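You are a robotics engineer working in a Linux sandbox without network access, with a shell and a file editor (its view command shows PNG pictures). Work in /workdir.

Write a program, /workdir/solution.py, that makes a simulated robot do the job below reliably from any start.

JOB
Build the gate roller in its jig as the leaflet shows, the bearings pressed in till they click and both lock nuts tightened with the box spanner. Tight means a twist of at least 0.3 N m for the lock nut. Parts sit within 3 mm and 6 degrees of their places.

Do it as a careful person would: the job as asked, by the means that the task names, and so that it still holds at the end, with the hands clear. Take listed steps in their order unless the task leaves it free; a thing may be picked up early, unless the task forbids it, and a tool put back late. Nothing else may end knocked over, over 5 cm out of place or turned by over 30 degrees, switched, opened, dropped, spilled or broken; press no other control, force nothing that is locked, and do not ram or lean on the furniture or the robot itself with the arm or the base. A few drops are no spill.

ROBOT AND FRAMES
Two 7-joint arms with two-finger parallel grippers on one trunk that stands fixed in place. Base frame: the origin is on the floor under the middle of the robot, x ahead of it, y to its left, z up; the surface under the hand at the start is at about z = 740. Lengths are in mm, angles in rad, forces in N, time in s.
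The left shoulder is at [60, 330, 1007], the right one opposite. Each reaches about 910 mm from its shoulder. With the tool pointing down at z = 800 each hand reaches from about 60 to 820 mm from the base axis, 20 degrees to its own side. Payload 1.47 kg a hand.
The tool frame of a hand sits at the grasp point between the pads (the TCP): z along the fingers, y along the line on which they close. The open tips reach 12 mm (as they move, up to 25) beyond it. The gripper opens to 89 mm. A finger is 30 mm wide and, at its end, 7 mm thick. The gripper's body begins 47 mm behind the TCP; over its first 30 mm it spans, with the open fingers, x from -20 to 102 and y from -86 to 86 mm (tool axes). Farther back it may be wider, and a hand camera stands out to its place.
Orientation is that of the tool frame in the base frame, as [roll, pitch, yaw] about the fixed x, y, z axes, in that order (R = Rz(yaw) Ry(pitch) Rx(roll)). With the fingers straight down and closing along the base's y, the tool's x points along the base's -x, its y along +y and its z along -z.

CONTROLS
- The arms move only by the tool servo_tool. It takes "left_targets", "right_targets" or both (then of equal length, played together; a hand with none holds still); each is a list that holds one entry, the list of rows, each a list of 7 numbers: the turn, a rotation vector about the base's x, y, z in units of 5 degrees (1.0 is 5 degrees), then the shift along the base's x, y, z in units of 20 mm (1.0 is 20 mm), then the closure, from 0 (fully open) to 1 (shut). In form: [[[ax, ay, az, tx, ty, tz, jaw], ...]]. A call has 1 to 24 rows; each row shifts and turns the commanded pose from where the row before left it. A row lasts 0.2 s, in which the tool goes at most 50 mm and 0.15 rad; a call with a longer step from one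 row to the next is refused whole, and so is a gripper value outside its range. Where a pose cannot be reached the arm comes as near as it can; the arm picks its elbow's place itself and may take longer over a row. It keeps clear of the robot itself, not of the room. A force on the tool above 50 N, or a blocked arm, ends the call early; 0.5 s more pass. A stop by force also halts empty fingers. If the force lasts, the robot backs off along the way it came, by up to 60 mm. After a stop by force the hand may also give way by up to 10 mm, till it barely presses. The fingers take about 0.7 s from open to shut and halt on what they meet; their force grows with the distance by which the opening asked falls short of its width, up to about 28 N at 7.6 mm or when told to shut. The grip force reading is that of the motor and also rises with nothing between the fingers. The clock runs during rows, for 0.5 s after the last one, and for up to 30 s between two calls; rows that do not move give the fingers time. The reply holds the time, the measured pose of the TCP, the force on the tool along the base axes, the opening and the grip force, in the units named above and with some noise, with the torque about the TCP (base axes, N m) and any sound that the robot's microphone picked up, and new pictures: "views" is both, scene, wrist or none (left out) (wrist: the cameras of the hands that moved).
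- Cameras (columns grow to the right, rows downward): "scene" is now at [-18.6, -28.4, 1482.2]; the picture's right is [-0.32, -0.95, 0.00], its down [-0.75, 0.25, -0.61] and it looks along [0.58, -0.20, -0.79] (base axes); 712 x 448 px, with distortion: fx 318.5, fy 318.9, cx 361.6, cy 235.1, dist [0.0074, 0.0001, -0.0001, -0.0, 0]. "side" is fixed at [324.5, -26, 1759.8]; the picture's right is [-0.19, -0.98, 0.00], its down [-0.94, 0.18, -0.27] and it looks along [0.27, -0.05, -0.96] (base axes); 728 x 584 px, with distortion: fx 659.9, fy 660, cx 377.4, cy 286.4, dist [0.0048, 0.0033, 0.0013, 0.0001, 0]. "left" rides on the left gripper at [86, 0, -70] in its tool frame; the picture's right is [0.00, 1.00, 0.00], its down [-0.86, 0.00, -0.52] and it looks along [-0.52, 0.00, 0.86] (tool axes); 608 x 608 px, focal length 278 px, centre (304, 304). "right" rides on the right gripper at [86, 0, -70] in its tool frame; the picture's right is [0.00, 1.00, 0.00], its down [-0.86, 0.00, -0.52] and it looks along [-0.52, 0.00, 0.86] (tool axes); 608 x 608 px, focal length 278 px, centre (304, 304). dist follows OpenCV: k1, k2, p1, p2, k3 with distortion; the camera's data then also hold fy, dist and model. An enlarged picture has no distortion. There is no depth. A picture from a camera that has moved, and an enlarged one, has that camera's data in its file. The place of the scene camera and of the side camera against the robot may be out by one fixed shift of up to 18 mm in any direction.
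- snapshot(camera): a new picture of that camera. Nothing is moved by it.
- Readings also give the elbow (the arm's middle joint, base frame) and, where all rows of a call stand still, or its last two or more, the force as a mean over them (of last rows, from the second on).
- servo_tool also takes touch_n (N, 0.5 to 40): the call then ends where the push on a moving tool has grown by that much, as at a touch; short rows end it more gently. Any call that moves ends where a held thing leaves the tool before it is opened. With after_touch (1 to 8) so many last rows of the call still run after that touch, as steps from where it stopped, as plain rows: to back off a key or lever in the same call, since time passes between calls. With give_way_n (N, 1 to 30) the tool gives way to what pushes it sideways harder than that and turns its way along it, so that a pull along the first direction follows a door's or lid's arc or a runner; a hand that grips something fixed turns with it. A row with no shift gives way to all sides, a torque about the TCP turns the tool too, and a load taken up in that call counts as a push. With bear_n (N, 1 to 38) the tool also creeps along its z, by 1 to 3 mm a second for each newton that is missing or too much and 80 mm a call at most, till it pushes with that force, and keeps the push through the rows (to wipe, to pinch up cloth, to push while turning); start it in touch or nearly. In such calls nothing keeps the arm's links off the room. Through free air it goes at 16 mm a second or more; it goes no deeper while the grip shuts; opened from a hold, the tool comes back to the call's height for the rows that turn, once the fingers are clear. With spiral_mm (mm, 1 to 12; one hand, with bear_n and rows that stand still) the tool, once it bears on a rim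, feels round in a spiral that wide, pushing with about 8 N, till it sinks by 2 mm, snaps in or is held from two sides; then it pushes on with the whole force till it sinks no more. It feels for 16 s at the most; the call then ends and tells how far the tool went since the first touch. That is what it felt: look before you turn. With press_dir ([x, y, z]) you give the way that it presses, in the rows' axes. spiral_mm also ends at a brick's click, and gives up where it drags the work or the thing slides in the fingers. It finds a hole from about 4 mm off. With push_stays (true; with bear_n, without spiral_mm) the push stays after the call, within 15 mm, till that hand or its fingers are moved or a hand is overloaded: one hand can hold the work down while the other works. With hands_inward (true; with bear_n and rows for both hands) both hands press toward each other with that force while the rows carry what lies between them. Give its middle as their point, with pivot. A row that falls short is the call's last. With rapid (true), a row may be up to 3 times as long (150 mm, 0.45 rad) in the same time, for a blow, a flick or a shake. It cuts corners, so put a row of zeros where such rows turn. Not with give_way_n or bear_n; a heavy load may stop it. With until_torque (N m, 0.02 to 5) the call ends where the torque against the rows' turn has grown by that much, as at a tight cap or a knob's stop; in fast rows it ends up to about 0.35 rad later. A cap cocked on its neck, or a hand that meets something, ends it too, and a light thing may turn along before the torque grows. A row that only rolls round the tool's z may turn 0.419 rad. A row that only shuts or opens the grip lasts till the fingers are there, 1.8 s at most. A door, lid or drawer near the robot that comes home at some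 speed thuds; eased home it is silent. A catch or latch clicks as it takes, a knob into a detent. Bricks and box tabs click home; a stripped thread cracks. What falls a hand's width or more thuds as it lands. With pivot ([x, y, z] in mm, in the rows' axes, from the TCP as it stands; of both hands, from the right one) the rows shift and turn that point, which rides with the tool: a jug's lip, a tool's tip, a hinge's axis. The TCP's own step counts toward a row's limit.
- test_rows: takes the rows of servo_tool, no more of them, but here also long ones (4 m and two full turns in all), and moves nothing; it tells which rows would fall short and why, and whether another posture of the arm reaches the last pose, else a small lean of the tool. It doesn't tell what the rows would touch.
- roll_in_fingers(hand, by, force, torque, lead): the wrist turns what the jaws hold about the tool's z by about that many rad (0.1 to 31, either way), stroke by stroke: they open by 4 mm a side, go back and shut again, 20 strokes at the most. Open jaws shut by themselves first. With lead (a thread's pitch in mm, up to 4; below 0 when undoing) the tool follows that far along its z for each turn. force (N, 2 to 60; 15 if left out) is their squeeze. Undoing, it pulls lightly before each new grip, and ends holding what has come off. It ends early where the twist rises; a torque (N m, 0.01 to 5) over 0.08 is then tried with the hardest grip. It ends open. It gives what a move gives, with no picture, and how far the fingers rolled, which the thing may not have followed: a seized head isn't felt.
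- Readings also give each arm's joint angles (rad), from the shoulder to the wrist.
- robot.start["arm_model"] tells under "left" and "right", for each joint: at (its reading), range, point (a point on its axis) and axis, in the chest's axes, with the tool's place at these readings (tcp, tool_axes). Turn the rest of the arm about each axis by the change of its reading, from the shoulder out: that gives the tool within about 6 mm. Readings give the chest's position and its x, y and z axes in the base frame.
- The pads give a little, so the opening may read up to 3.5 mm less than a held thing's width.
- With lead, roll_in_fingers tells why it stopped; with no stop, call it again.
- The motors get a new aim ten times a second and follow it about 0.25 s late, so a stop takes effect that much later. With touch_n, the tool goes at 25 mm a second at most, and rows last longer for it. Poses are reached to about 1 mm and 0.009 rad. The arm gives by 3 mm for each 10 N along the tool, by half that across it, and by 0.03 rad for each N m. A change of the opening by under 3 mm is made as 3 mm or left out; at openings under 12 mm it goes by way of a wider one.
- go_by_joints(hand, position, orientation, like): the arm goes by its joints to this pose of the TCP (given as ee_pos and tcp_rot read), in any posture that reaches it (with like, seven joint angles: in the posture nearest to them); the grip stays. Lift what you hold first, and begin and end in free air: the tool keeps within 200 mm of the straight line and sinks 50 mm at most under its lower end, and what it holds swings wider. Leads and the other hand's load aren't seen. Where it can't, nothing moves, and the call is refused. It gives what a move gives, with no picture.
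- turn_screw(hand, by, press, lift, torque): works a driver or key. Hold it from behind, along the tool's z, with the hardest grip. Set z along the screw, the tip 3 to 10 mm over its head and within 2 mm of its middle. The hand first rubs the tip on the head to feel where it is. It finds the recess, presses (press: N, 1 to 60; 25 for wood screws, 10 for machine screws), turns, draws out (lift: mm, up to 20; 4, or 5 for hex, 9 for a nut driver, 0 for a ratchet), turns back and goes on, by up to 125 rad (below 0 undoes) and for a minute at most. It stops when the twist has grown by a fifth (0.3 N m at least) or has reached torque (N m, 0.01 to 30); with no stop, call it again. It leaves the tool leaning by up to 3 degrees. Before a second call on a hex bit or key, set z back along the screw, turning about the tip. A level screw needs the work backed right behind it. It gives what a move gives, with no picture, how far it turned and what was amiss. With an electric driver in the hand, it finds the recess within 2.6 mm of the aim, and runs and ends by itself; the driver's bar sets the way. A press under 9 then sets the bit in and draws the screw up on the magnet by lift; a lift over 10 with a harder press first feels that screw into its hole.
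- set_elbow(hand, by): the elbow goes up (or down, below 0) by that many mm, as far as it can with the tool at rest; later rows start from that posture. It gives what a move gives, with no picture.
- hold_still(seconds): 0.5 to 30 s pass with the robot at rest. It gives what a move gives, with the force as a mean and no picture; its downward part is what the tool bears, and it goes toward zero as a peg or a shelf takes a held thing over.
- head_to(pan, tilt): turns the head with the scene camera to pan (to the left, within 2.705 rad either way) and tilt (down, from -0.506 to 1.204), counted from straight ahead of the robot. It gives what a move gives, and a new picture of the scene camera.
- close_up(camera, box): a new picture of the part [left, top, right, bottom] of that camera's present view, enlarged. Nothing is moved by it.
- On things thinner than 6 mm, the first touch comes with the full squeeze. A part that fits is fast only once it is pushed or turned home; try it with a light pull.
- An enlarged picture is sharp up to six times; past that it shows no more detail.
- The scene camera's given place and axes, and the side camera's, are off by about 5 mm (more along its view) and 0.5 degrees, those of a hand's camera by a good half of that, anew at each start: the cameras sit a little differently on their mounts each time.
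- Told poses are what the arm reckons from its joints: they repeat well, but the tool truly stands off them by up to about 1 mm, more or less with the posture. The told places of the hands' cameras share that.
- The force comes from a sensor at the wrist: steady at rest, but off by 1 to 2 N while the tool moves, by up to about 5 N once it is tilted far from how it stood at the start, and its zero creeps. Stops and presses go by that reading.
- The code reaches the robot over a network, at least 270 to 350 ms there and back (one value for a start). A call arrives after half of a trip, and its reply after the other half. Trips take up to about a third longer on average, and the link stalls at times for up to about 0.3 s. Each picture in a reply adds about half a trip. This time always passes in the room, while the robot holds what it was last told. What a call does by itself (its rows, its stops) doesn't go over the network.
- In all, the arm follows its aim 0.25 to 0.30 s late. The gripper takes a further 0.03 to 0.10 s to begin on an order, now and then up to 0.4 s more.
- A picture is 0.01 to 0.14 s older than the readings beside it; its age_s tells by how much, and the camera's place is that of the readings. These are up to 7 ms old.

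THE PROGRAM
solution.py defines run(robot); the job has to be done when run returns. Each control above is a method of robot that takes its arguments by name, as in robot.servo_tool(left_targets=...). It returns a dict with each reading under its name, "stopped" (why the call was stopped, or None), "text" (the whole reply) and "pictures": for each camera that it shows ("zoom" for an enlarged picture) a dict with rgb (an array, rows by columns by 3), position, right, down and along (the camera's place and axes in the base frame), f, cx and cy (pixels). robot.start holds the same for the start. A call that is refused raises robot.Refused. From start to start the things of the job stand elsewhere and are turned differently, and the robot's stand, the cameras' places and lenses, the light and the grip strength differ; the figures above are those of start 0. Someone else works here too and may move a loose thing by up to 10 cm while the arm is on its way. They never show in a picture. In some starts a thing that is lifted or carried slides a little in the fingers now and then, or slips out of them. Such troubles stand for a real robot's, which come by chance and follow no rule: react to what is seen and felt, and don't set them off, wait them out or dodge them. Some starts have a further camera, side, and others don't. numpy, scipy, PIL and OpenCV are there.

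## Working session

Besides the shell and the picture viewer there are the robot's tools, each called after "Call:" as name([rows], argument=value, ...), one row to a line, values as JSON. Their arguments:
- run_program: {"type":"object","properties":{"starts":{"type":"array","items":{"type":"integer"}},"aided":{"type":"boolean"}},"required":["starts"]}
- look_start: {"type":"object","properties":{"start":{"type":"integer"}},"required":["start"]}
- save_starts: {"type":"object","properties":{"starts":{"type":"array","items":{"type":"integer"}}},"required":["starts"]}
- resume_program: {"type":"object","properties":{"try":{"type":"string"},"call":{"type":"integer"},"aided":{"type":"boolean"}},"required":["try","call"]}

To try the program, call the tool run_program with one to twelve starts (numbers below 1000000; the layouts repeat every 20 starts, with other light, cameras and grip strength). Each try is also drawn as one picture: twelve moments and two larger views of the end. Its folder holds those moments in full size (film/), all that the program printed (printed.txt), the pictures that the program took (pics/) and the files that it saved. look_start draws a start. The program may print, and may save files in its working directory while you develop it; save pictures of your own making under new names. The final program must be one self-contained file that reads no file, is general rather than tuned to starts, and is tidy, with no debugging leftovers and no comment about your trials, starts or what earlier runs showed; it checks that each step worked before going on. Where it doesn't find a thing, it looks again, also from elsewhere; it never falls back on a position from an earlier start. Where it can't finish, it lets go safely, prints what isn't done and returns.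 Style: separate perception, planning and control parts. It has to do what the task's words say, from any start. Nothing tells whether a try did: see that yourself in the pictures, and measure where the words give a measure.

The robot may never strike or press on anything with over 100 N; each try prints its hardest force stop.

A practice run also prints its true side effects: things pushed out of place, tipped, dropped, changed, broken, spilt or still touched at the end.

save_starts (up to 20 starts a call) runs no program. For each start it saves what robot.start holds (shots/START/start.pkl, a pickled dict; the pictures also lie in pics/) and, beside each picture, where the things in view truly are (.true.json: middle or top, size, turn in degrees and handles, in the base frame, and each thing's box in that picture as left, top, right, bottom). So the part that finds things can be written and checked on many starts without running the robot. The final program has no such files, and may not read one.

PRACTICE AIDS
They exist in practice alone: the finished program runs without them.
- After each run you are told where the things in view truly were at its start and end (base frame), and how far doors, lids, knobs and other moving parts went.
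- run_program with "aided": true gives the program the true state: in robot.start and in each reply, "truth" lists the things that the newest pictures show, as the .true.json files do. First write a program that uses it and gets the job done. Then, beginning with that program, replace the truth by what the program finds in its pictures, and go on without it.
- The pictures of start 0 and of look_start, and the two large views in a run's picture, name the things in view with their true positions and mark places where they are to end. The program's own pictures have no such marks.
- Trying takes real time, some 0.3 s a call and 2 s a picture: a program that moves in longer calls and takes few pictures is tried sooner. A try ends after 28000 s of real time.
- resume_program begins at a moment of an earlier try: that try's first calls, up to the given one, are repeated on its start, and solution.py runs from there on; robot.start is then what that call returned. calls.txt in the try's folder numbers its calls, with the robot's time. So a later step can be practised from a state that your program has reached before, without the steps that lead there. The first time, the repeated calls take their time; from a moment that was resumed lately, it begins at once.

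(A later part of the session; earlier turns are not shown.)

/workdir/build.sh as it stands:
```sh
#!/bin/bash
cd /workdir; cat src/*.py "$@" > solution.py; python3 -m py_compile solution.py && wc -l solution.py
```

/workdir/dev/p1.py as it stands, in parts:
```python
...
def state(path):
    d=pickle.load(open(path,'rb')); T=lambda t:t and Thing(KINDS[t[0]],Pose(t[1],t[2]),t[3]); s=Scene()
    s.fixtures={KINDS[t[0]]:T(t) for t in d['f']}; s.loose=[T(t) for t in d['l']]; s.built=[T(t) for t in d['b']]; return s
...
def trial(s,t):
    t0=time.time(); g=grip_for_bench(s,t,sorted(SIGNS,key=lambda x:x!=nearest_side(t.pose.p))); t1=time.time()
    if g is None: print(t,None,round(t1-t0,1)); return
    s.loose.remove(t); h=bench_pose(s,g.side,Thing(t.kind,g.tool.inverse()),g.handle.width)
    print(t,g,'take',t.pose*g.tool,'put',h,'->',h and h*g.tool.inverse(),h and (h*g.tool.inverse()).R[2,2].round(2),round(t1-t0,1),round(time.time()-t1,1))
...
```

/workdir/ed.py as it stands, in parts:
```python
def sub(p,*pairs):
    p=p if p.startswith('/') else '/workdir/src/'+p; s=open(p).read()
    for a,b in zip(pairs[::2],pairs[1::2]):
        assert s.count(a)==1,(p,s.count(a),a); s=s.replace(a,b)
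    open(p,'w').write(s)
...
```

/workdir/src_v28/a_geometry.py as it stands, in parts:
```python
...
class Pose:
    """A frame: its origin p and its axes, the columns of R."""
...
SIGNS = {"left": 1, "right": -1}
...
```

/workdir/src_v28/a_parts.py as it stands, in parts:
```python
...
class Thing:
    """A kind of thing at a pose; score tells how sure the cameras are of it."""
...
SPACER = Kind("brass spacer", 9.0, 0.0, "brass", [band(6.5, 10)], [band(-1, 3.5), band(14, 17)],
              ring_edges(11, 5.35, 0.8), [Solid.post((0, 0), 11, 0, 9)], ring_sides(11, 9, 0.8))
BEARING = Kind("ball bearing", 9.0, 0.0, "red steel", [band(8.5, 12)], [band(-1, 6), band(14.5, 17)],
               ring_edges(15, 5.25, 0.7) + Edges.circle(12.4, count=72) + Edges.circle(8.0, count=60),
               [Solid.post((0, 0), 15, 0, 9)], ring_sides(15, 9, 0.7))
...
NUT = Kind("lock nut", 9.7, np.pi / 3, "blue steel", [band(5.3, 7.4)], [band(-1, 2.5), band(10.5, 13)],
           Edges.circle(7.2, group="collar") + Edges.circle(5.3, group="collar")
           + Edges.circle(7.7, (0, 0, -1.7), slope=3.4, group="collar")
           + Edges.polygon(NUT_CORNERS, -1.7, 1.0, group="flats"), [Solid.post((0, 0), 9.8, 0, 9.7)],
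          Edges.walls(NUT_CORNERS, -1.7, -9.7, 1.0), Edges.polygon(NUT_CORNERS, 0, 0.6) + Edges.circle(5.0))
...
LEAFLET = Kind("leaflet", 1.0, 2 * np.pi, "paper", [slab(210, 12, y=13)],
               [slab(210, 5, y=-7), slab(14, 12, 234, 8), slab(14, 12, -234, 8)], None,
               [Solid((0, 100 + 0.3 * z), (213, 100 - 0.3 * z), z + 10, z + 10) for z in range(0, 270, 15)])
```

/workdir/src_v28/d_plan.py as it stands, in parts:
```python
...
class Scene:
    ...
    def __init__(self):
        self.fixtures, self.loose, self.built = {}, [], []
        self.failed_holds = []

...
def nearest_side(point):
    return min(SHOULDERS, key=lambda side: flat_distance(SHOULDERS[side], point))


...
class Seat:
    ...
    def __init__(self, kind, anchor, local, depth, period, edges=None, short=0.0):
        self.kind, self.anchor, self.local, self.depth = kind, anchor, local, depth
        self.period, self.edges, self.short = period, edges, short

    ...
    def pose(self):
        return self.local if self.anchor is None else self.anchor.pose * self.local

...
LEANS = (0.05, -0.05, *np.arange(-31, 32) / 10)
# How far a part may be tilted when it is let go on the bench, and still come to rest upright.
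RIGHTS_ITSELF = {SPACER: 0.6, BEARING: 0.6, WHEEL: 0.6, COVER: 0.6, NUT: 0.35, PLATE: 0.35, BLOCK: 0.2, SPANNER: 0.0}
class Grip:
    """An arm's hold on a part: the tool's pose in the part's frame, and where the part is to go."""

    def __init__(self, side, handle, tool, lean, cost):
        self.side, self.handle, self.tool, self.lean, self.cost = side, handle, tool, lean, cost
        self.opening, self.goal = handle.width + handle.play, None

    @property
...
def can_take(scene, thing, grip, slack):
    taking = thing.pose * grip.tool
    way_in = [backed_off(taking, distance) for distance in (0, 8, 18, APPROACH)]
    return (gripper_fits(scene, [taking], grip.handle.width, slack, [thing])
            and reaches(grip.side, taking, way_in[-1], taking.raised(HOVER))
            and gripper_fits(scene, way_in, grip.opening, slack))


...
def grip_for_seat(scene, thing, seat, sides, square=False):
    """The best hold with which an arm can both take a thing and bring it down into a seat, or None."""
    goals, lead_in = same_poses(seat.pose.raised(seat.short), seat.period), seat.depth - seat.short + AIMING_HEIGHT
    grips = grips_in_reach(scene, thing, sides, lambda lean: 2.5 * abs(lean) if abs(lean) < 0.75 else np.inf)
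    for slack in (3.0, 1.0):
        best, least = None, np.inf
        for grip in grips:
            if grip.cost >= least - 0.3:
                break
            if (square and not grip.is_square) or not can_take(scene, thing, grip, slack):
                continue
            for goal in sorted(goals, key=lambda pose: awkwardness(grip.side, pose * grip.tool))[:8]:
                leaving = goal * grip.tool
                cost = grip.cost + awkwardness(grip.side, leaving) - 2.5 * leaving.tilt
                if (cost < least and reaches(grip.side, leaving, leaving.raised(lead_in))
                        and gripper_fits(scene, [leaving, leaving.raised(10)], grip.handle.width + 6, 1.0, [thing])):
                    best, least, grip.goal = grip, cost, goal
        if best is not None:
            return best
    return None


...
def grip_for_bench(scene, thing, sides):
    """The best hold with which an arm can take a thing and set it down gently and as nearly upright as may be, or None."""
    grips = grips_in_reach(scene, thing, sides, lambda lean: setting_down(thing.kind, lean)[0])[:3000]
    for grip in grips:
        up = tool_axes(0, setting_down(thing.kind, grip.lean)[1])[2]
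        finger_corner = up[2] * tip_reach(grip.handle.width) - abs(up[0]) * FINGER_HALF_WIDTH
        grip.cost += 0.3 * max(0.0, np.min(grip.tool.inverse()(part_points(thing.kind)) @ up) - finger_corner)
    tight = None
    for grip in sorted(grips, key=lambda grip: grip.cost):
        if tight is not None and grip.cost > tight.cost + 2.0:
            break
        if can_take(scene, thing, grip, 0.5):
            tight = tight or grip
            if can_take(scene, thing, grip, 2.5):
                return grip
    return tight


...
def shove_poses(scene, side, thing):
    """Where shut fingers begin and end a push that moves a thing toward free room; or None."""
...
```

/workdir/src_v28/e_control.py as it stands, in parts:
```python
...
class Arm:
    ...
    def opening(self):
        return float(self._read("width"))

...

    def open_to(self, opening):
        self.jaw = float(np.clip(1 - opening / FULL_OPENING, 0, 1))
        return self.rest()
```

```bash
cd /workdir && python3 - <<'E'
from ed import *
sub('d_plan.py','''    tight = None
    for grip in sorted(grips, key=lambda grip: grip.cost):
        if tight is not None and grip.cost > tight.cost + 2.0:
            break
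        if can_take(scene, thing, grip, 0.5):
            tight = tight or grip
            if can_take(scene, thing, grip, 2.5):
                return grip
    return tight
''','''    best, least = None, np.inf
    for grip in sorted(grips, key=lambda grip: grip.cost):
        for play, slack, cost in TIGHT_TO_ROOMY:
            if grip.cost + cost < least:
                if not can_take(scene, thing, grip.narrowed(play), slack):
                    break
                best, least = grip.narrowed(play), grip.cost + cost
    return best
''',
'''    def __init__(self, side, handle, tool, lean, cost):
        self.side, self.handle, self.tool, self.lean, self.cost = side, handle, tool, lean, cost
        self.opening, self.goal = handle.width + handle.play, None
''','''    def __init__(self, side, handle, tool, lean, cost, play=np.inf):
        self.side, self.handle, self.tool, self.lean, self.cost = side, handle, tool, lean, cost
        self.opening, self.goal = handle.width + min(handle.play, play), None

    def narrowed(self, play):
        return Grip(self.side, self.handle, self.tool, self.lean, self.cost, play)
''',
'''# How far a part may be tilted''','''# The most play between the open fingers and a part, the slack round the fingers, and what such a fit costs.
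TIGHT_TO_ROOMY = ((5.0, -2.5, 12.0), (5.0, 0.5, 6.0), (np.inf, 0.5, 2.0), (np.inf, 2.5, 0.0))
# How far a part may be tilted''')
sub('e_control.py','''    def open_to(self, opening):
''','''    def open_to(self, opening):
        """Sets the fingers. They do not follow a small change, so that goes by way of a wider opening."""
        if opening > 0 and 0.8 < abs(opening - self.opening) < 3.5:
            self.open_to(opening + 8)
''')
E
cat > dev/p3.py <<'E'
from p1 import *
s=state('/workdir/runs/028_start210/state_12.pkl'); s.loose=[]
t=Thing(BEARING,Pose([874.8,-88.2,749.1])); s.loose=[t]; trial(s,t)
L=s.fixtures[LEAFLET].pose
for kind in (SPACER,BEARING,NUT):
  for gap in (2,12,30):
    row=''
    places=[(x,-kind.radius-gap) for x in (-200,-130,-60,0,60,130,200)]+[(sg*(213+kind.radius+gap),y) for sg in (1,-1) for y in (0,30)]
    t0=time.time()
    for x,y in places:
        t=Thing(kind,Pose([*L([x,y,0])[:2],740+kind.height])); s.loose=[t]; sides=sorted(SIGNS,key=lambda x:x!=nearest_side(t.pose.p))
        g=grip_for_bench(s,t,sides)
        row+=('G' if g.opening-g.handle.width>5.1 else 'n') if g else 's' if shove_poses(s,sides[0],t) else '-'
    print(kind.name,gap,row[:7],row[7:],round((time.time()-t0)/11,1))
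E
cd dev && python3 p3.py
```

```text
<ball bearing [874.8 -88.2 749.1] y0.0 t0.0 s1.00> <grip right w30 <[-5.88 -1.58 21.36] y15.0 t40.1> lean 0.7 c7.07 goal None> take <[868.92 -89.78 770.46] y15.0 t40.1> put <[393.92  49.75 770.36] y2.3 t40.1> -> <[400.  50. 749.] y-12.7 t0.0> 1.0 0.5 0.2
brass spacer 2 GGnGGGG --G- 2.0
brass spacer 12 GGGGGGG G-G- 1.4
brass spacer 30 GGGGGGG GGGG 1.1
ball bearing 2 GGGGGGG G-G- 2.0
ball bearing 12 GGGGGGG G-Gn 1.6
ball bearing 30 GGGGGGG GGGG 1.3
lock nut 2 nnnnnGG --n- 1.7
lock nut 12 GGGGGGG --G- 1.4
lock nut 30 GGGGGGG GGGG 0.9
```

```bash
cd /workdir && ./build.sh dev/log.py; for s in 223 225 228; do echo $s; grep "DONE" runs/028_start$s/log.txt | awk '{printf "%s %s, ", $1, $NF} END {print ""}'; done; grep -h "\] check" runs/028_*/log.txt | awk -F'>' '{print $2}' | tr '\n' ' '; grep -H "spiral\|\] ease\|\] tap\|\] shove" runs/028_start2{1[6-9],2?}/log.txt | grep -v ">  *servo" | cut -c10-120 | head -20
```

```text
2251 solution.py
223
[c71 plate, [c93 spacer, [c155 spacer, [c180 wheel, [c209 wheel, [c253 bearing, [c299 bearing, [c323 spacer, [c345 spacer, [c391 block, [c421 plate, [c491 nut, [c546 nut, [c629 nut, [c718 nut, [c822 back, [c834 work, 
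225
[c66 plate, [c91 spacer, [c115 spacer, [c140 wheel, [c164 wheel, [c205 bearing, [c239 bearing, [c264 spacer, [c286 spacer, [c560 block, [c592 plate, [c661 nut, [c705 nut, [c761 nut, [c839 nut, [c853 back, [c862 work, 
228
[c65 plate, [c92 spacer, [c115 spacer, [c138 wheel, [c160 wheel, [c204 bearing, [c246 bearing, [c266 spacer, [c291 spacer, [c317 block, [c342 plate, [c399 nut, [c466 nut, [c538 nut, [c625 nut, [c659 back, [c669 work, 
 [0.24 0.42 0.82]  [ 0.15 -0.42 -0.11]  [-0.28  0.34  1.01]  [-0.27 -0.81  0.69]  [0.13 0.45 0.27]  [ 0.18 -0.44  0.36]  [-0.19  0.51  0.67]  [-0.18 -0.53 -0.02]  [1.12 0.4  0.56]  [ 1.09 -0.44  0.58]  [ 0.25 -0.5   0.15]  [ 0.71 -0.71 -0.04]  [-0.13  0.45 -0.07]  [-0.27 -1.61 -0.39]  [-0.35  0.47  0.07]  [-0.26 -0.35  0.17]  [-0.52 -0.16  0.3 ]  [-0.32 -0.79  0.34]  [0.76 0.5  0.9 ]  [ 0.82 -0.5   0.02]  [0.04 0.5  0.8 ]  [ 0.48 -0.4   0.45] start216/log.txt:[c305 v68] spiral [ 0.01  0.35 -0.01] [-0.1 -0.3 -2.4]
start216/log.txt:[c565 v123] spiral [-2.51 -0.05  0.79] [ 0.5 -1.1  0.7]
start218/log.txt:[c230 v54] tap [ 0.5  -0.3   4.95] [0.6 0.6 0.1]
start218/log.txt:[c232 v54] tap [-0.07 -0.21  0.75] [0.1 0.4 0. ]
start223/log.txt:[c241 v63] tap [-0.61  0.09  0.79] [-0.8 -1.   0.7]
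start223/log.txt:[c243 v63] tap [ 0.35 -0.57  0.79] [-0.3 -1.2  0.1]
start223/log.txt:[c284 v68] tap [0.81 0.61 0.59] [0.5 0.  1.2]
start223/log.txt:[c286 v68] tap [-0.29 -0.03  0.39] [0.6 0.1 1.2]
start223/log.txt:[c660 v136] spiral [-0.66  4.2   0.58] [-0.2 -0.5  0.4]
start225/log.txt:[c312 v69] ease <grip left w24 <[-0.  -3.  17.1] y90.0 t0.0> lean 0.0 c2.09 goal <[582.14  98.
start225/log.txt:[c556 v116] spiral [-3.54  1.14 -3.4 ] [-0.2 -0.3 -1.8]
start225/log.txt:[c746 v154] spiral [-1.53  1.01 -0.46] [ 0.  -0.1 -0.6]
start226/log.txt:[c291 v63] spiral [-0.8  -0.64 -0.82] [ 0.5 -0.3  0.5]
start228/log.txt:[c309 v68] spiral [-0.86  0.55  0.85] [ 0.3 -0.7 -1.2]
start228/log.txt:[c508 v107] spiral [-1.28  0.21 -0.01] [ 0.5 -1.2  0.2]
```

Call:
run_program(starts=[230,250,270])

```text
start 230: the program ran to its end; ended at 1724 s after 701 calls; force stops 0; side effects: none; picture: runs/029_start230/film.png
truly, at the start (base frame, mm): axle plate middle [684.0, 212.0, 769.0], turned 107.0 degrees; stem block middle [477.0, 304.0, 754.0], turned -50.0 degrees; cover plate middle [703.0, 392.0, 766.0], turned -88.0 degrees; grooved wheel middle [444.0, 101.0, 749.0], turned -175.0 degrees; brass spacer middle [479.0, -138.0, 744.0], turned 60.0 degrees; brass spacer middle [568.0, -94.0, 744.0], turned -3.0 degrees; grooved wheel middle [743.0, -243.0, 749.0], turned -96.0 degrees; brass spacer middle [725.0, 168.0, 745.0], turned 96.0 degrees; brass spacer middle [778.0, -43.0, 744.0], turned -118.0 degrees; ball bearing middle [633.0, -68.0, 744.0], turned -104.0 degrees; lock nut middle [729.0, -66.0, 756.0], turned -92.0 degrees; ball bearing middle [874.0, -88.0, 744.0], turned 74.0 degrees; lock nut middle [720.0, -100.0, 764.0], turned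 -90.0 degrees; box spanner middle [550.0, 540.0, 808.0], turned 0.0 degrees
truly, at the end (base frame, mm): axle plate middle [580.0, 150.0, 787.0], turned -91.0 degrees; stem block middle [562.0, 150.0, 785.0], turned -90.0 degrees; cover plate middle [580.0, 149.0, 801.0], turned -90.0 degrees; grooved wheel middle [594.0, 194.0, 780.0], turned 110.0 degrees; brass spacer middle [594.0, 194.0, 793.0], turned 97.0 degrees; brass spacer middle [593.0, 104.0, 775.0], turned 13.0 degrees; grooved wheel middle [593.0, 105.0, 780.0], turned -51.0 degrees; brass spacer middle [594.0, 104.0, 793.0], turned 82.0 degrees; brass spacer middle [594.0, 194.0, 775.0], turned -88.0 degrees; ball bearing middle [593.0, 105.0, 784.0], turned -89.0 degrees; lock nut middle [594.0, 104.0, 807.0], turned -68.0 degrees; ball bearing middle [594.0, 194.0, 784.0], turned 89.0 degrees; lock nut middle [594.0, 194.0, 808.0], turned -47.0 degrees; box spanner middle [549.0, 541.0, 808.0], turned 0.0 degrees
Setback: the right arm was stopped: stopped in row 8 (right hand): the held thing left the tool; the commanded pose is now the measured one
Setback: the right arm was stopped: stopped in row 14 (right hand): the held thing left the tool; the commanded pose is now the measured one
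The gate roller is built and both lock nuts are tight.

start 250: the program ran to its end; ended at 1833 s after 707 calls; force stops 0; side effects: none; picture: runs/029_start250/film.png
truly, at the start (base frame, mm): axle plate middle [684.0, 212.0, 769.0], turned 107.0 degrees; stem block middle [477.0, 304.0, 754.0], turned -50.0 degrees; cover plate middle [703.0, 392.0, 766.0], turned -88.0 degrees; grooved wheel middle [444.0, 101.0, 749.0], turned -175.0 degrees; brass spacer middle [479.0, -138.0, 744.0], turned 60.0 degrees; brass spacer middle [568.0, -94.0, 744.0], turned -3.0 degrees; grooved wheel middle [743.0, -243.0, 749.0], turned -96.0 degrees; brass spacer middle [725.0, 168.0, 745.0], turned 96.0 degrees; brass spacer middle [778.0, -43.0, 744.0], turned -118.0 degrees; ball bearing middle [633.0, -68.0, 744.0], turned -104.0 degrees; lock nut middle [729.0, -66.0, 756.0], turned -92.0 degrees; ball bearing middle [874.0, -88.0, 744.0], turned 74.0 degrees; lock nut middle [720.0, -100.0, 764.0], turned -90.0 degrees; box spanner middle [550.0, 540.0, 808.0], turned 0.0 degrees
truly, at the end (base frame, mm): axle plate middle [580.0, 150.0, 787.0], turned -90.0 degrees; stem block middle [561.0, 150.0, 785.0], turned -90.0 degrees; cover plate middle [580.0, 150.0, 801.0], turned -90.0 degrees; grooved wheel middle [594.0, 195.0, 780.0], turned -160.0 degrees; brass spacer middle [594.0, 195.0, 793.0], turned 96.0 degrees; brass spacer middle [593.0, 105.0, 775.0], turned 12.0 degrees; grooved wheel middle [594.0, 105.0, 780.0], turned -51.0 degrees; brass spacer middle [594.0, 105.0, 793.0], turned 81.0 degrees; brass spacer middle [594.0, 195.0, 775.0], turned -89.0 degrees; ball bearing middle [594.0, 105.0, 784.0], turned -41.0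 degrees; lock nut middle [593.0, 105.0, 807.0], turned -60.0 degrees; ball bearing middle [594.0, 195.0, 784.0], turned 88.0 degrees; lock nut middle [594.0, 195.0, 808.0], turned -60.0 degrees; box spanner middle [549.0, 539.0, 808.0], turned 0.0 degrees
Setback: the ball bearing is no longer where it was
The gate roller is built and both lock nuts are tight.

start 270: the program ran to its end; ended at 1689 s after 686 calls; force stops 0; side effects: none; picture: runs/029_start270/film.png
truly, at the start (base frame, mm): axle plate middle [684.0, 212.0, 769.0], turned 107.0 degrees; stem block middle [477.0, 304.0, 754.0], turned -50.0 degrees; cover plate middle [703.0, 392.0, 766.0], turned -88.0 degrees; grooved wheel middle [444.0, 101.0, 749.0], turned -175.0 degrees; brass spacer middle [479.0, -138.0, 744.0], turned 60.0 degrees; brass spacer middle [568.0, -94.0, 744.0], turned -3.0 degrees; grooved wheel middle [743.0, -243.0, 749.0], turned -96.0 degrees; brass spacer middle [778.0, -43.0, 744.0], turned -118.0 degrees; ball bearing middle [633.0, -68.0, 744.0], turned -104.0 degrees; lock nut middle [729.0, -66.0, 756.0], turned -92.0 degrees; ball bearing middle [874.0, -88.0, 744.0], turned 74.0 degrees; lock nut middle [720.0, -100.0, 764.0], turned -90.0 degrees; box spanner middle [550.0, 540.0, 808.0], turned 0.0 degrees
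truly, at the end (base frame, mm): axle plate middle [580.0, 150.0, 787.0], turned -91.0 degrees; stem block middle [562.0, 149.0, 785.0], turned -90.0 degrees; cover plate middle [580.0, 150.0, 801.0], turned -90.0 degrees; grooved wheel middle [595.0, 194.0, 780.0], turned 169.0 degrees; brass spacer middle [594.0, 194.0, 793.0], turned 93.0 degrees; brass spacer middle [594.0, 104.0, 775.0], turned 2.0 degrees; grooved wheel middle [594.0, 104.0, 780.0], turned -50.0 degrees; brass spacer middle [594.0, 104.0, 793.0], turned 81.0 degrees; brass spacer middle [594.0, 194.0, 775.0], turned -88.0 degrees; ball bearing middle [594.0, 104.0, 784.0], turned -88.0 degrees; lock nut middle [594.0, 194.0, 808.0], turned -46.0 degrees; ball bearing middle [595.0, 194.0, 784.0], turned 90.0 degrees; lock nut middle [594.0, 104.0, 807.0], turned -113.0 degrees; box spanner middle [549.0, 541.0, 808.0], turned 0.0 degrees
The gate roller is built and both lock nuts are tight.
```

```bash
cd /workdir; sed -n '/c287 /,/c560 /p' runs/028_start225/log.txt | grep -v "as much as was\|hover\|\] down\|\] shut\|height None\|\] aside\|\] set \|\] None" | cut -c1-190 | head -40
```

```text
[c287 v64] STATE 8
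[c289 v65] inspect <stem block [488.8 282.6 767. ] y123.2 t0.0 s0.81> <stem block [488.41 279.33 767.57] y-59.4 t0.1 s0.83>
[c289 v65] <grip left w24 <[-0.  -3.  17.1] y90.0 t0.0> lean 0.0 c2.13 goal <[578.28  98.39 798.52] y-90.1 t0.0>>
[c297 v67] aim 0.9 [-0.03  0.43  0.  ]
[c299 v68] in hand 0.64 [ 0.14  0.04 21.5 ] [-3.22  0.58  3.56] [ 0.02 -0.03 -0.01] 24.1
[c305 v68] slide [ 0.43 -0.22 19.09] 22.2 [-0.1 -0.1 -2.6]
[c306 v68] slide [ 0.43 -0.12 19.09] 22.2 [-0.3 -0.2 -2. ]
[c307 v68] slide [-0.07 -0.02 19.09] 22.2 [-0.3 -0.4 -2.8]
[c308 v68] slide [ 0.13 -0.02 19.09] 22.2 [-0.4 -0.6 -2.3]
[c312 v69] inspect <stem block [578.4   98.81 817.62] y-90.0 t0.0 s1.00> <stem block [582.14  98.25 820.31] y-90.2 t0.0 s0.85>
[c312 v69] height 21.78
[c312 v69] ease <grip left w24 <[-0.  -3.  17.1] y90.0 t0.0> lean 0.0 c2.09 goal <[582.14  98.25 798.52] y-90.2 t0.0>>
[c318 v70] slide [ 0.4  -0.2  21.78] inf [-0.6 -0.3  0.3]
[c319 v70] slide [-0.1   0.   21.78] inf [-1.  -0.2  0.6]
[c320 v70] slide [ 0.7  -0.3  21.88] inf [-1.   0.1  0.9]
[c321 v70] slide [ 0.3   0.1  21.88] inf [-0.2 -0.2  0.5]
[c325 v71] inspect <stem block [582.11  98.44 820.41] y-90.2 t0.0 s1.00> <stem block [582.5   98.14 820.79] y-89.9 t0.0 s0.87>
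[c325 v71] <grip left w24 <[-0.  -3.  17.1] y90.0 t0.0> lean 0.0 c2.09 goal <[578.25  98.83 798.52] y-90.1 t0.0>>
[c333 v73] aim 0.92 [ 0.13 -0.1  -0.  ]
[c335 v74] in hand 0.66 [-0.96  0.1  21.42] [-3.81  0.12  4.11] [ 0.02 -0.03  0.  ] 24.1
[c341 v74] slide [-0.   -0.17 18.85] 22.2 [ 0.  -0.1 -2.5]
[c342 v74] slide [ 0.4  -0.47 18.85] 22.2 [-0.5  0.1 -1.1]
[c343 v74] slide [-0.2   0.83 18.95] 22.2 [-0.1 -0.1 -2.7]
[c344 v74] slide [-0.3  -0.37 18.85] 22.2 [ 0.  -0.3 -2.7]
[c348 v75] inspect <stem block [578.03  98.33 817.38] y-90.0 t0.2 s1.00> <stem block [582.36  97.45 820.34] y-89.9 t0.0 s0.84>
[c348 v75] <grip left w24 <[-0.  -3.  17.1] y90.0 t0.0> lean 0.0 c2.09 goal <[578.38  98.72 798.52] y-90.1 t0.0>>
[c356 v77] aim 0.91 [-0.   -0.01 -0.  ]
[c358 v78] in hand 0.66 [-0.21  0.14 20.74] [-3.54  0.17  3.5 ] [ 0.05 -0.04  0.  ] 24.1
[c364 v78] slide [ 0.13  0.12 19.07] 22.2 [ 0.1 -0.1 -2.4]
[c365 v78] slide [-0.67 -0.28 18.87] 22.2 [-0.3 -0.6 -2.8]
[c366 v78] slide [ 0.93 -0.28 19.17] 22.2 [-0.3 -0.4 -2.6]
[c367 v78] slide [-0.27  0.02 18.97] 22.2 [-0.4 -0.1 -2. ]
[c372 v79] inspect <stem block [577.93  98.63 817.5 ] y-89.9 t0.6 s1.00> None
[c380 v83] new [<stem block [505.93  80.63 767.  ] y20.5 t0.0 s0.90>]
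[c382 v84] inspect <stem block [505.93  80.63 767.  ] y20.5 t0.0 s0.90> None
[c382 v84] spots [array([505.43,  81.13, 765.  ])]
[c388 v87] search <stem block [517.74  84.83 750.88] y-83.2 t89.9 s0.45> 0.82
[c388 v87] handy <grip left w80.5 <[  7.87 -15.3  -22.83] y-0.0 t88.3> lean 1.6 c23.86 goal None>
[c407 v91] search <stem block [383.52 -47.02 750.07] y179.2 t89.7 s0.52> 0.83
[c407 v91] inspect <stem block [401.92 -66.76 750.87] y80.3 t89.9 s1.00> <stem block [383.52 -47.02 750.07] y179.2 t89.7 s0.52>
```

```bash
cd /workdir && wc -l src/*.py dev/log.py && cat build.sh && cat dev/log.py && cat src/g_hands.py
```

```text
   217 src/a_geometry.py
   181 src/a_parts.py
   254 src/b_view.py
   191 src/c_find.py
   111 src/c_stray.py
   443 src/d_plan.py
   157 src/e_control.py
   173 src/f_cell.py
   160 src/g_hands.py
   308 src/h_job.py
    56 dev/log.py
  2251 total
#!/bin/bash
cd /workdir; cat src/*.py "$@" > solution.py; python3 -m py_compile solution.py && wc -l solution.py


import pickle, time
np.set_printoptions(precision=2,suppress=True,linewidth=200)
LOG=[]; TAG=['']; NC=[0]; VERB=[False]
_vinit=View.__init__
def _vi(self,picture,mount,opening):
    _vinit(self,picture,mount,opening)
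    d={k:v for k,v in picture.items() if k!='rgb'}
    d['jpg']=cv2.imencode('.jpg',self.rgb[...,::-1],[cv2.IMWRITE_JPEG_QUALITY,97,cv2.IMWRITE_JPEG_SAMPLING_FACTOR,cv2.IMWRITE_JPEG_SAMPLING_FACTOR_444])[1]
    d['mount']=(mount.mount.p,mount.mount.R); d['wood']=mount.wood; d['oid']=id(mount); d['tag']=TAG[0]; d['opening']=opening; self.n=len(LOG); LOG.append(1); NC[0]+=1
    with open('views.pkl','ab') as f: pickle.dump(d,f)
View.__init__=_vi
Thing.__repr__=lambda t:f"<{t.kind.name} {t.pose.p} y{np.degrees(t.pose.yaw):.1f} t{np.degrees(np.arccos(np.clip(t.pose.R[2,2],-1,1))):.1f} s{t.score:.2f}>"
Pose.__repr__=lambda t:f"<{t.p} y{np.degrees(t.yaw):.1f} t{np.degrees(t.tilt):.1f}>"
Grip.__repr__=lambda g:f"<grip {g.side} w{g.handle.width} {g.tool} lean {g.lean} c{g.cost:.2f} goal {g.goal}>"
LF=open('log.txt','a'); JF=open('joints.txt','a')
def say(*a): print(f'[c{NC[0]} v{len(LOG)-1}]',*[round(x,2) if isinstance(x,float) else x for x in a],flush=True,file=LF)
_call=Arm.call
def _c(self,control,**k):
    r=_call(self,control,**k); NC[0]+=1
    print(NC[0],self.side[0],control[:5],self._read('joint angles'),self.pose,self._read('elbow'),file=JF,flush=True)
    known=('stops so far','time','stopped','text','pictures','truth')
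    extra={a:b for a,b in self.reading.items() if a not in known and not a.startswith(('left_','right_','chest','head','left joints','right joints','stopped'))}
    if r or extra or VERB[0]: say('  >',control,{a:b for a,b in k.items() if 'targets' not in a},r and r.split('; the commanded')[0],extra or '',self.pose,self.force,self.torque,self.opening)
    return r
Arm.call=_c
_fe=fit_edges
def fit_edges(views,edges,pose,doubt,cue=None,starts=80):
    f=_fe(views,edges,pose,doubt,cue,starts); return f
def _logged(name):
    fn=globals()[name]
    def plain(x):
        if isinstance(x,View): return ('V',x.n)
        if isinstance(x,Thing): return ('T',x.kind.name,x.pose.p,x.pose.R,x.score)
        if isinstance(x,Fit): return ('T',PLATE.name,x.pose.p,x.pose.R,x.score())
        if isinstance(x,Pose): return ('P',x.p,x.R)
        if isinstance(x,Kind): return ('K',x.name)
        if isinstance(x,list): return [plain(y) for y in x]
        return x
    def w(*a,**k):
        r=fn(*a,**k)
        with open('fits.pkl','ab') as f: pickle.dump((name,plain(list(a)),{x:plain(y) for x,y in k.items()},plain(r)),f)
        return r
    globals()[name]=w
for _n in ('measure','follow','realign','search_pose'): _logged(_n)
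KINDS={k.name:k for k in (SPACER,BEARING,WHEEL,NUT,BLOCK,COVER,PLATE,SPANNER,JIG,RACK,NUT_STAND,LEAFLET,SPANNER_STAND)}
def save_state(F,name):
    F.arms['left'].rest(); T=lambda t:t and (t.kind.name,t.pose.p,t.pose.R,t.score)
    pickle.dump(dict(f=[T(t) for t in F.scene.fixtures.values()],l=[T(t) for t in F.scene.loose],b=[T(t) for t in F.scene.built],nc=NC[0],
        a={s:(a.optics.mount.p,a.optics.mount.R,a.optics.wood,a.jaw,T(a.load)) for s,a in F.arms.items()}),open(f'state_{name}.pkl','wb'))
    say('STATE',name)
def load_state(F,path):
    d=pickle.load(open(path,'rb')); T=lambda t:t and Thing(KINDS[t[0]],Pose(t[1],t[2]),t[3])
    F.scene.fixtures={KINDS[t[0]]:T(t) for t in d['f']}; F.scene.loose=[T(t) for t in d['l']]; F.scene.built=[T(t) for t in d['b']]; NC[0]=d['nc']
    for s,(p,R,w,j,l) in d['a'].items(): a=F.arms[s]; a.optics.mount=Pose(p,R); a.optics.wood=w; a.jaw=j; a.load=T(l)


class Handler:
    """Takes things, carries them and slides them into seats."""

    def __init__(self, cell):
        self.cell, self.scene = cell, cell.scene

    def grasp(self, thing, grip):
        """Shuts a hand on a thing. The hold counts as failed until the thing is in the fingers."""
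        arm, name = self.cell.use(grip.side), thing.kind.name
        self.scene.failed_holds.append(thing.pose * grip.tool)
        arm.open_to(grip.opening)
        self.cell.travel(arm, backed_off(thing.pose * grip.tool, APPROACH))
        seen = realign(thing, arm.close_up(thing.pose(part_points(thing.kind)), 8))
        say('hover', seen.score, seen.pose.p - thing.pose.p)
        if seen.score < 0.3:
            raise Trouble(f"the {name} is no longer where it was")
        thing.pose = seen.pose
        taking = thing.pose * grip.tool
        arm.settle(backed_off(taking, APPROACH), within=0.6)
        arm.feel((backed_off(taking, 12), 3.0), (taking, 1.5), (taking, 1.5), touch=5)
        say('down', arm.pose.p - taking.p)
        if not arm.pose.is_near(taking, 2.5, 0.03):
            raise Trouble(f"something is in the way at the {name}")
        arm.open_to(0)
        say('shut', arm.opening, arm.force)
        if not arm.is_shut_on(grip.handle.width):
            arm.open_to(grip.opening)
            raise Trouble(f"the fingers missed the {name}")
        arm.grip, arm.load = grip, Thing(thing.kind, arm.pose.inverse() * thing.pose)
        self.scene.loose.remove(thing)
        self.scene.failed_holds.pop()
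        return arm

    def pick(self, thing, grip):
        arm = self.grasp(thing, grip)
        was_stopped = arm.feel((arm.pose.raised(clear_height(self.scene, thing)), 4.0), touch=11)
        if not arm.is_shut_on(grip.handle.width):
            raise Trouble(f"the {thing.kind.name} has slipped")
        if was_stopped:
            self.scene.failed_holds.append(thing.pose * grip.tool)
            arm.feel((thing.pose * grip.tool, 2.0), touch=14)
            self.let_go(arm, 0.0)
            raise Trouble(f"the {thing.kind.name} did not come along")
        return arm

    def see_load(self, arm):
        """Measures how the load sits in the fingers."""
        held = arm.held
        if not arm.is_shut_on(arm.grip.handle.width):
            raise Trouble(f"the {held.kind.name} has slipped")
        marks, margin = ([[45, 0, 0], [-45, 0, 0], [0, 0, -SPANNER.height]], 14) if held.kind is SPANNER else ([0, 0, 0], min(held.kind.radius, 75) + 10)
        view = arm.close_up(held.pose(marks), margin)
        seen = follow(held, [view], (1.0, 1.0, 0.6, 0.02, 0.02, 0.015), (3.0, 3.0, 3.0, 0.1, 0.1, 0.03))
        new = view.tool.inverse() * seen.pose
        say('in hand', seen.score, new.p, new.p - arm.load.pose.p, turn_between(arm.load.pose.R, new.R), arm.opening)
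        if seen.score < LEAST_SCORE:
            raise Trouble(f"the {held.kind.name} does not sit in the fingers as it should")
        arm.load.pose = new

    def take_aim(self, arm, seat, goal):
        """Measures the seat's anchor with the very camera, held the same way, that measures the load."""
        over = (goal * arm.load.pose.inverse()).raised(seat.depth - seat.short + AIMING_HEIGHT)
        marks = seat.anchor.pose(seat.edges.points[::4])
        self.cell.travel(arm, sight_pose(self.scene, arm.side, over, arm.opening, arm.load, marks))
        is_long = np.ptp(marks, axis=0).max() > 30
        fit = fit_edges([arm.close_up(marks, 9)], seat.edges, seat.anchor.pose, (1.3, 1.3, 0, 0, 0, 0.008 * is_long))
        say('aim', fit.score(), fit.pose.p - seat.anchor.pose.p)
        if fit.score() < 0.3:
            raise Trouble(f"the place for the {seat.kind.name} does not show")
        goal, seat.anchor.pose = fit.pose * seat.anchor.pose.inverse() * goal, fit.pose
        return goal

    def slide_in(self, arm, seat, goal, beyond=2.0):
        """Brings the load down to its goal in a seat; gives how far short of it the load has stopped."""
        if seat.edges is not None:
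            goal = self.take_aim(arm, seat, goal)
        depth = seat.depth - seat.short
        self.cell.travel(arm, (goal * arm.load.pose.inverse()).raised(depth + AIMING_HEIGHT))
        self.see_load(arm)
        home = goal * arm.load.pose.inverse()
        arm.move(home.raised(depth + 4), home.raised(depth + 4), pace=6.0)
        arm.settle(home.raised(depth + 4))
        return self.lower(arm, home, depth, beyond)

    def lower(self, arm, home, depth, beyond):
        """Feels the tool down to a pose, searching round if the load stops on the mouth, which lies at this depth above it."""
        def gap():
            return arm.pose.p[2] - home.p[2]

        for touch in (6, 9, 9, 12):
            arm.feel(*((home.raised(height), pace) for height, pace in ((depth - 4, 1.0), (3, 3.0), (-beyond, 1.0))
                       if -beyond <= height < gap()), touch=touch)
            say('slide', arm.pose.p - home.p, depth, arm.force)
            if gap() < 1.6 or not arm.is_shut_on(arm.grip.handle.width):
                break
            if touch > 6 and gap() > depth - 3:
                arm.rest(3, bear_n=8, spiral_mm=3, press_dir=[0, 0, -1])
                say('spiral', arm.pose.p - home.p, arm.force)
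                home = Pose([*arm.pose.p[:2], home.p[2]], home.R)
        return gap()

    def let_go(self, arm, rise, play=6.0):
        """Opens the fingers and draws them up; the load becomes a loose thing again."""
        thing = arm.held
        arm.open_to(arm.grip.handle.width + play)
        arm.grip = arm.load = None
        self.scene.loose.insert(0, thing)
        arm.move(drawn_in(arm.side, arm.pose.raised(rise)), pace=10.0)

    def put(self, arm, seat, goal):
        gap = self.slide_in(arm, seat, goal)
        if gap > max(2.5, seat.depth - seat.short - 3):
            raise Trouble(f"the {seat.kind.name} does not go into its place")
        self.let_go(arm, max(seat.depth - seat.short, 10) + AIMING_HEIGHT - gap)

    def push_down(self, thing, grip):
        """Takes hold of a part that hangs on its way into a seat, and leads it on."""
        arm, height = self.grasp(thing, grip), thing.pose.p[2] - grip.goal.p[2]
        gap = self.lower(arm, arm.pose.raised(-height), np.inf, 2.0)
        self.let_go(arm, height - gap + HOVER)

    def set_aside(self, arm):
        """Sets the load down on a bare part of the bench, as nearly upright as the hold allows."""
        home = bench_pose(self.scene, arm.side, arm.load, arm.opening)
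        say('aside', home, arm.load)
        if home is None:
            raise Trouble(f"there is no room to set the {arm.load.kind.name} down")
        self.scene.failed_holds.append(home)
        self.cell.travel(arm, home.raised(20))
        arm.feel((home.raised(5), 3.0), (home.raised(-3), 1.0), touch=5)
        self.scene.failed_holds.pop()
        say('set', arm.pose.p - home.p)
        self.let_go(arm, 1.0, arm.grip.handle.play)
        arm.move(drawn_in(arm.side, arm.pose * Pose(-UP * 45)), pace=8.0)

    def shove(self, thing):
        """Pushes a thing that the fingers do not get round to where they may."""
        arm = self.cell.use(nearest_side(thing.pose.p))
        poses = shove_poses(self.scene, arm.side, thing)
        say('shove', poses)
        if poses is None:
            raise Trouble(f"there is no way to take the {thing.kind.name}")
        arm.open_to(0)
        self.cell.travel(arm, poses[0].raised(APPROACH))
        arm.feel(*((pose, 3.0) for pose in poses), touch=8)
        arm.move(arm.pose.raised(APPROACH), pace=10.0)

    def recover(self):
        """After a step has failed: both hands end free and empty."""
        for arm in self.cell.arms.values():
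            if not arm.is_parked:
                arm.feel((drawn_in(arm.side, backed_off(arm.pose, APPROACH)), 5.0), touch=14)
            if arm.load is not None and arm.opening < 3.0:
                lost, arm.grip, arm.load = arm.held, None, None
                lost.pose = Pose([*lost.pose.p[:2], self.scene.level_under(lost.pose.p) + lost.kind.height])
                self.scene.loose.insert(0, lost)
            if arm.load is not None:
                self.set_aside(arm)
```

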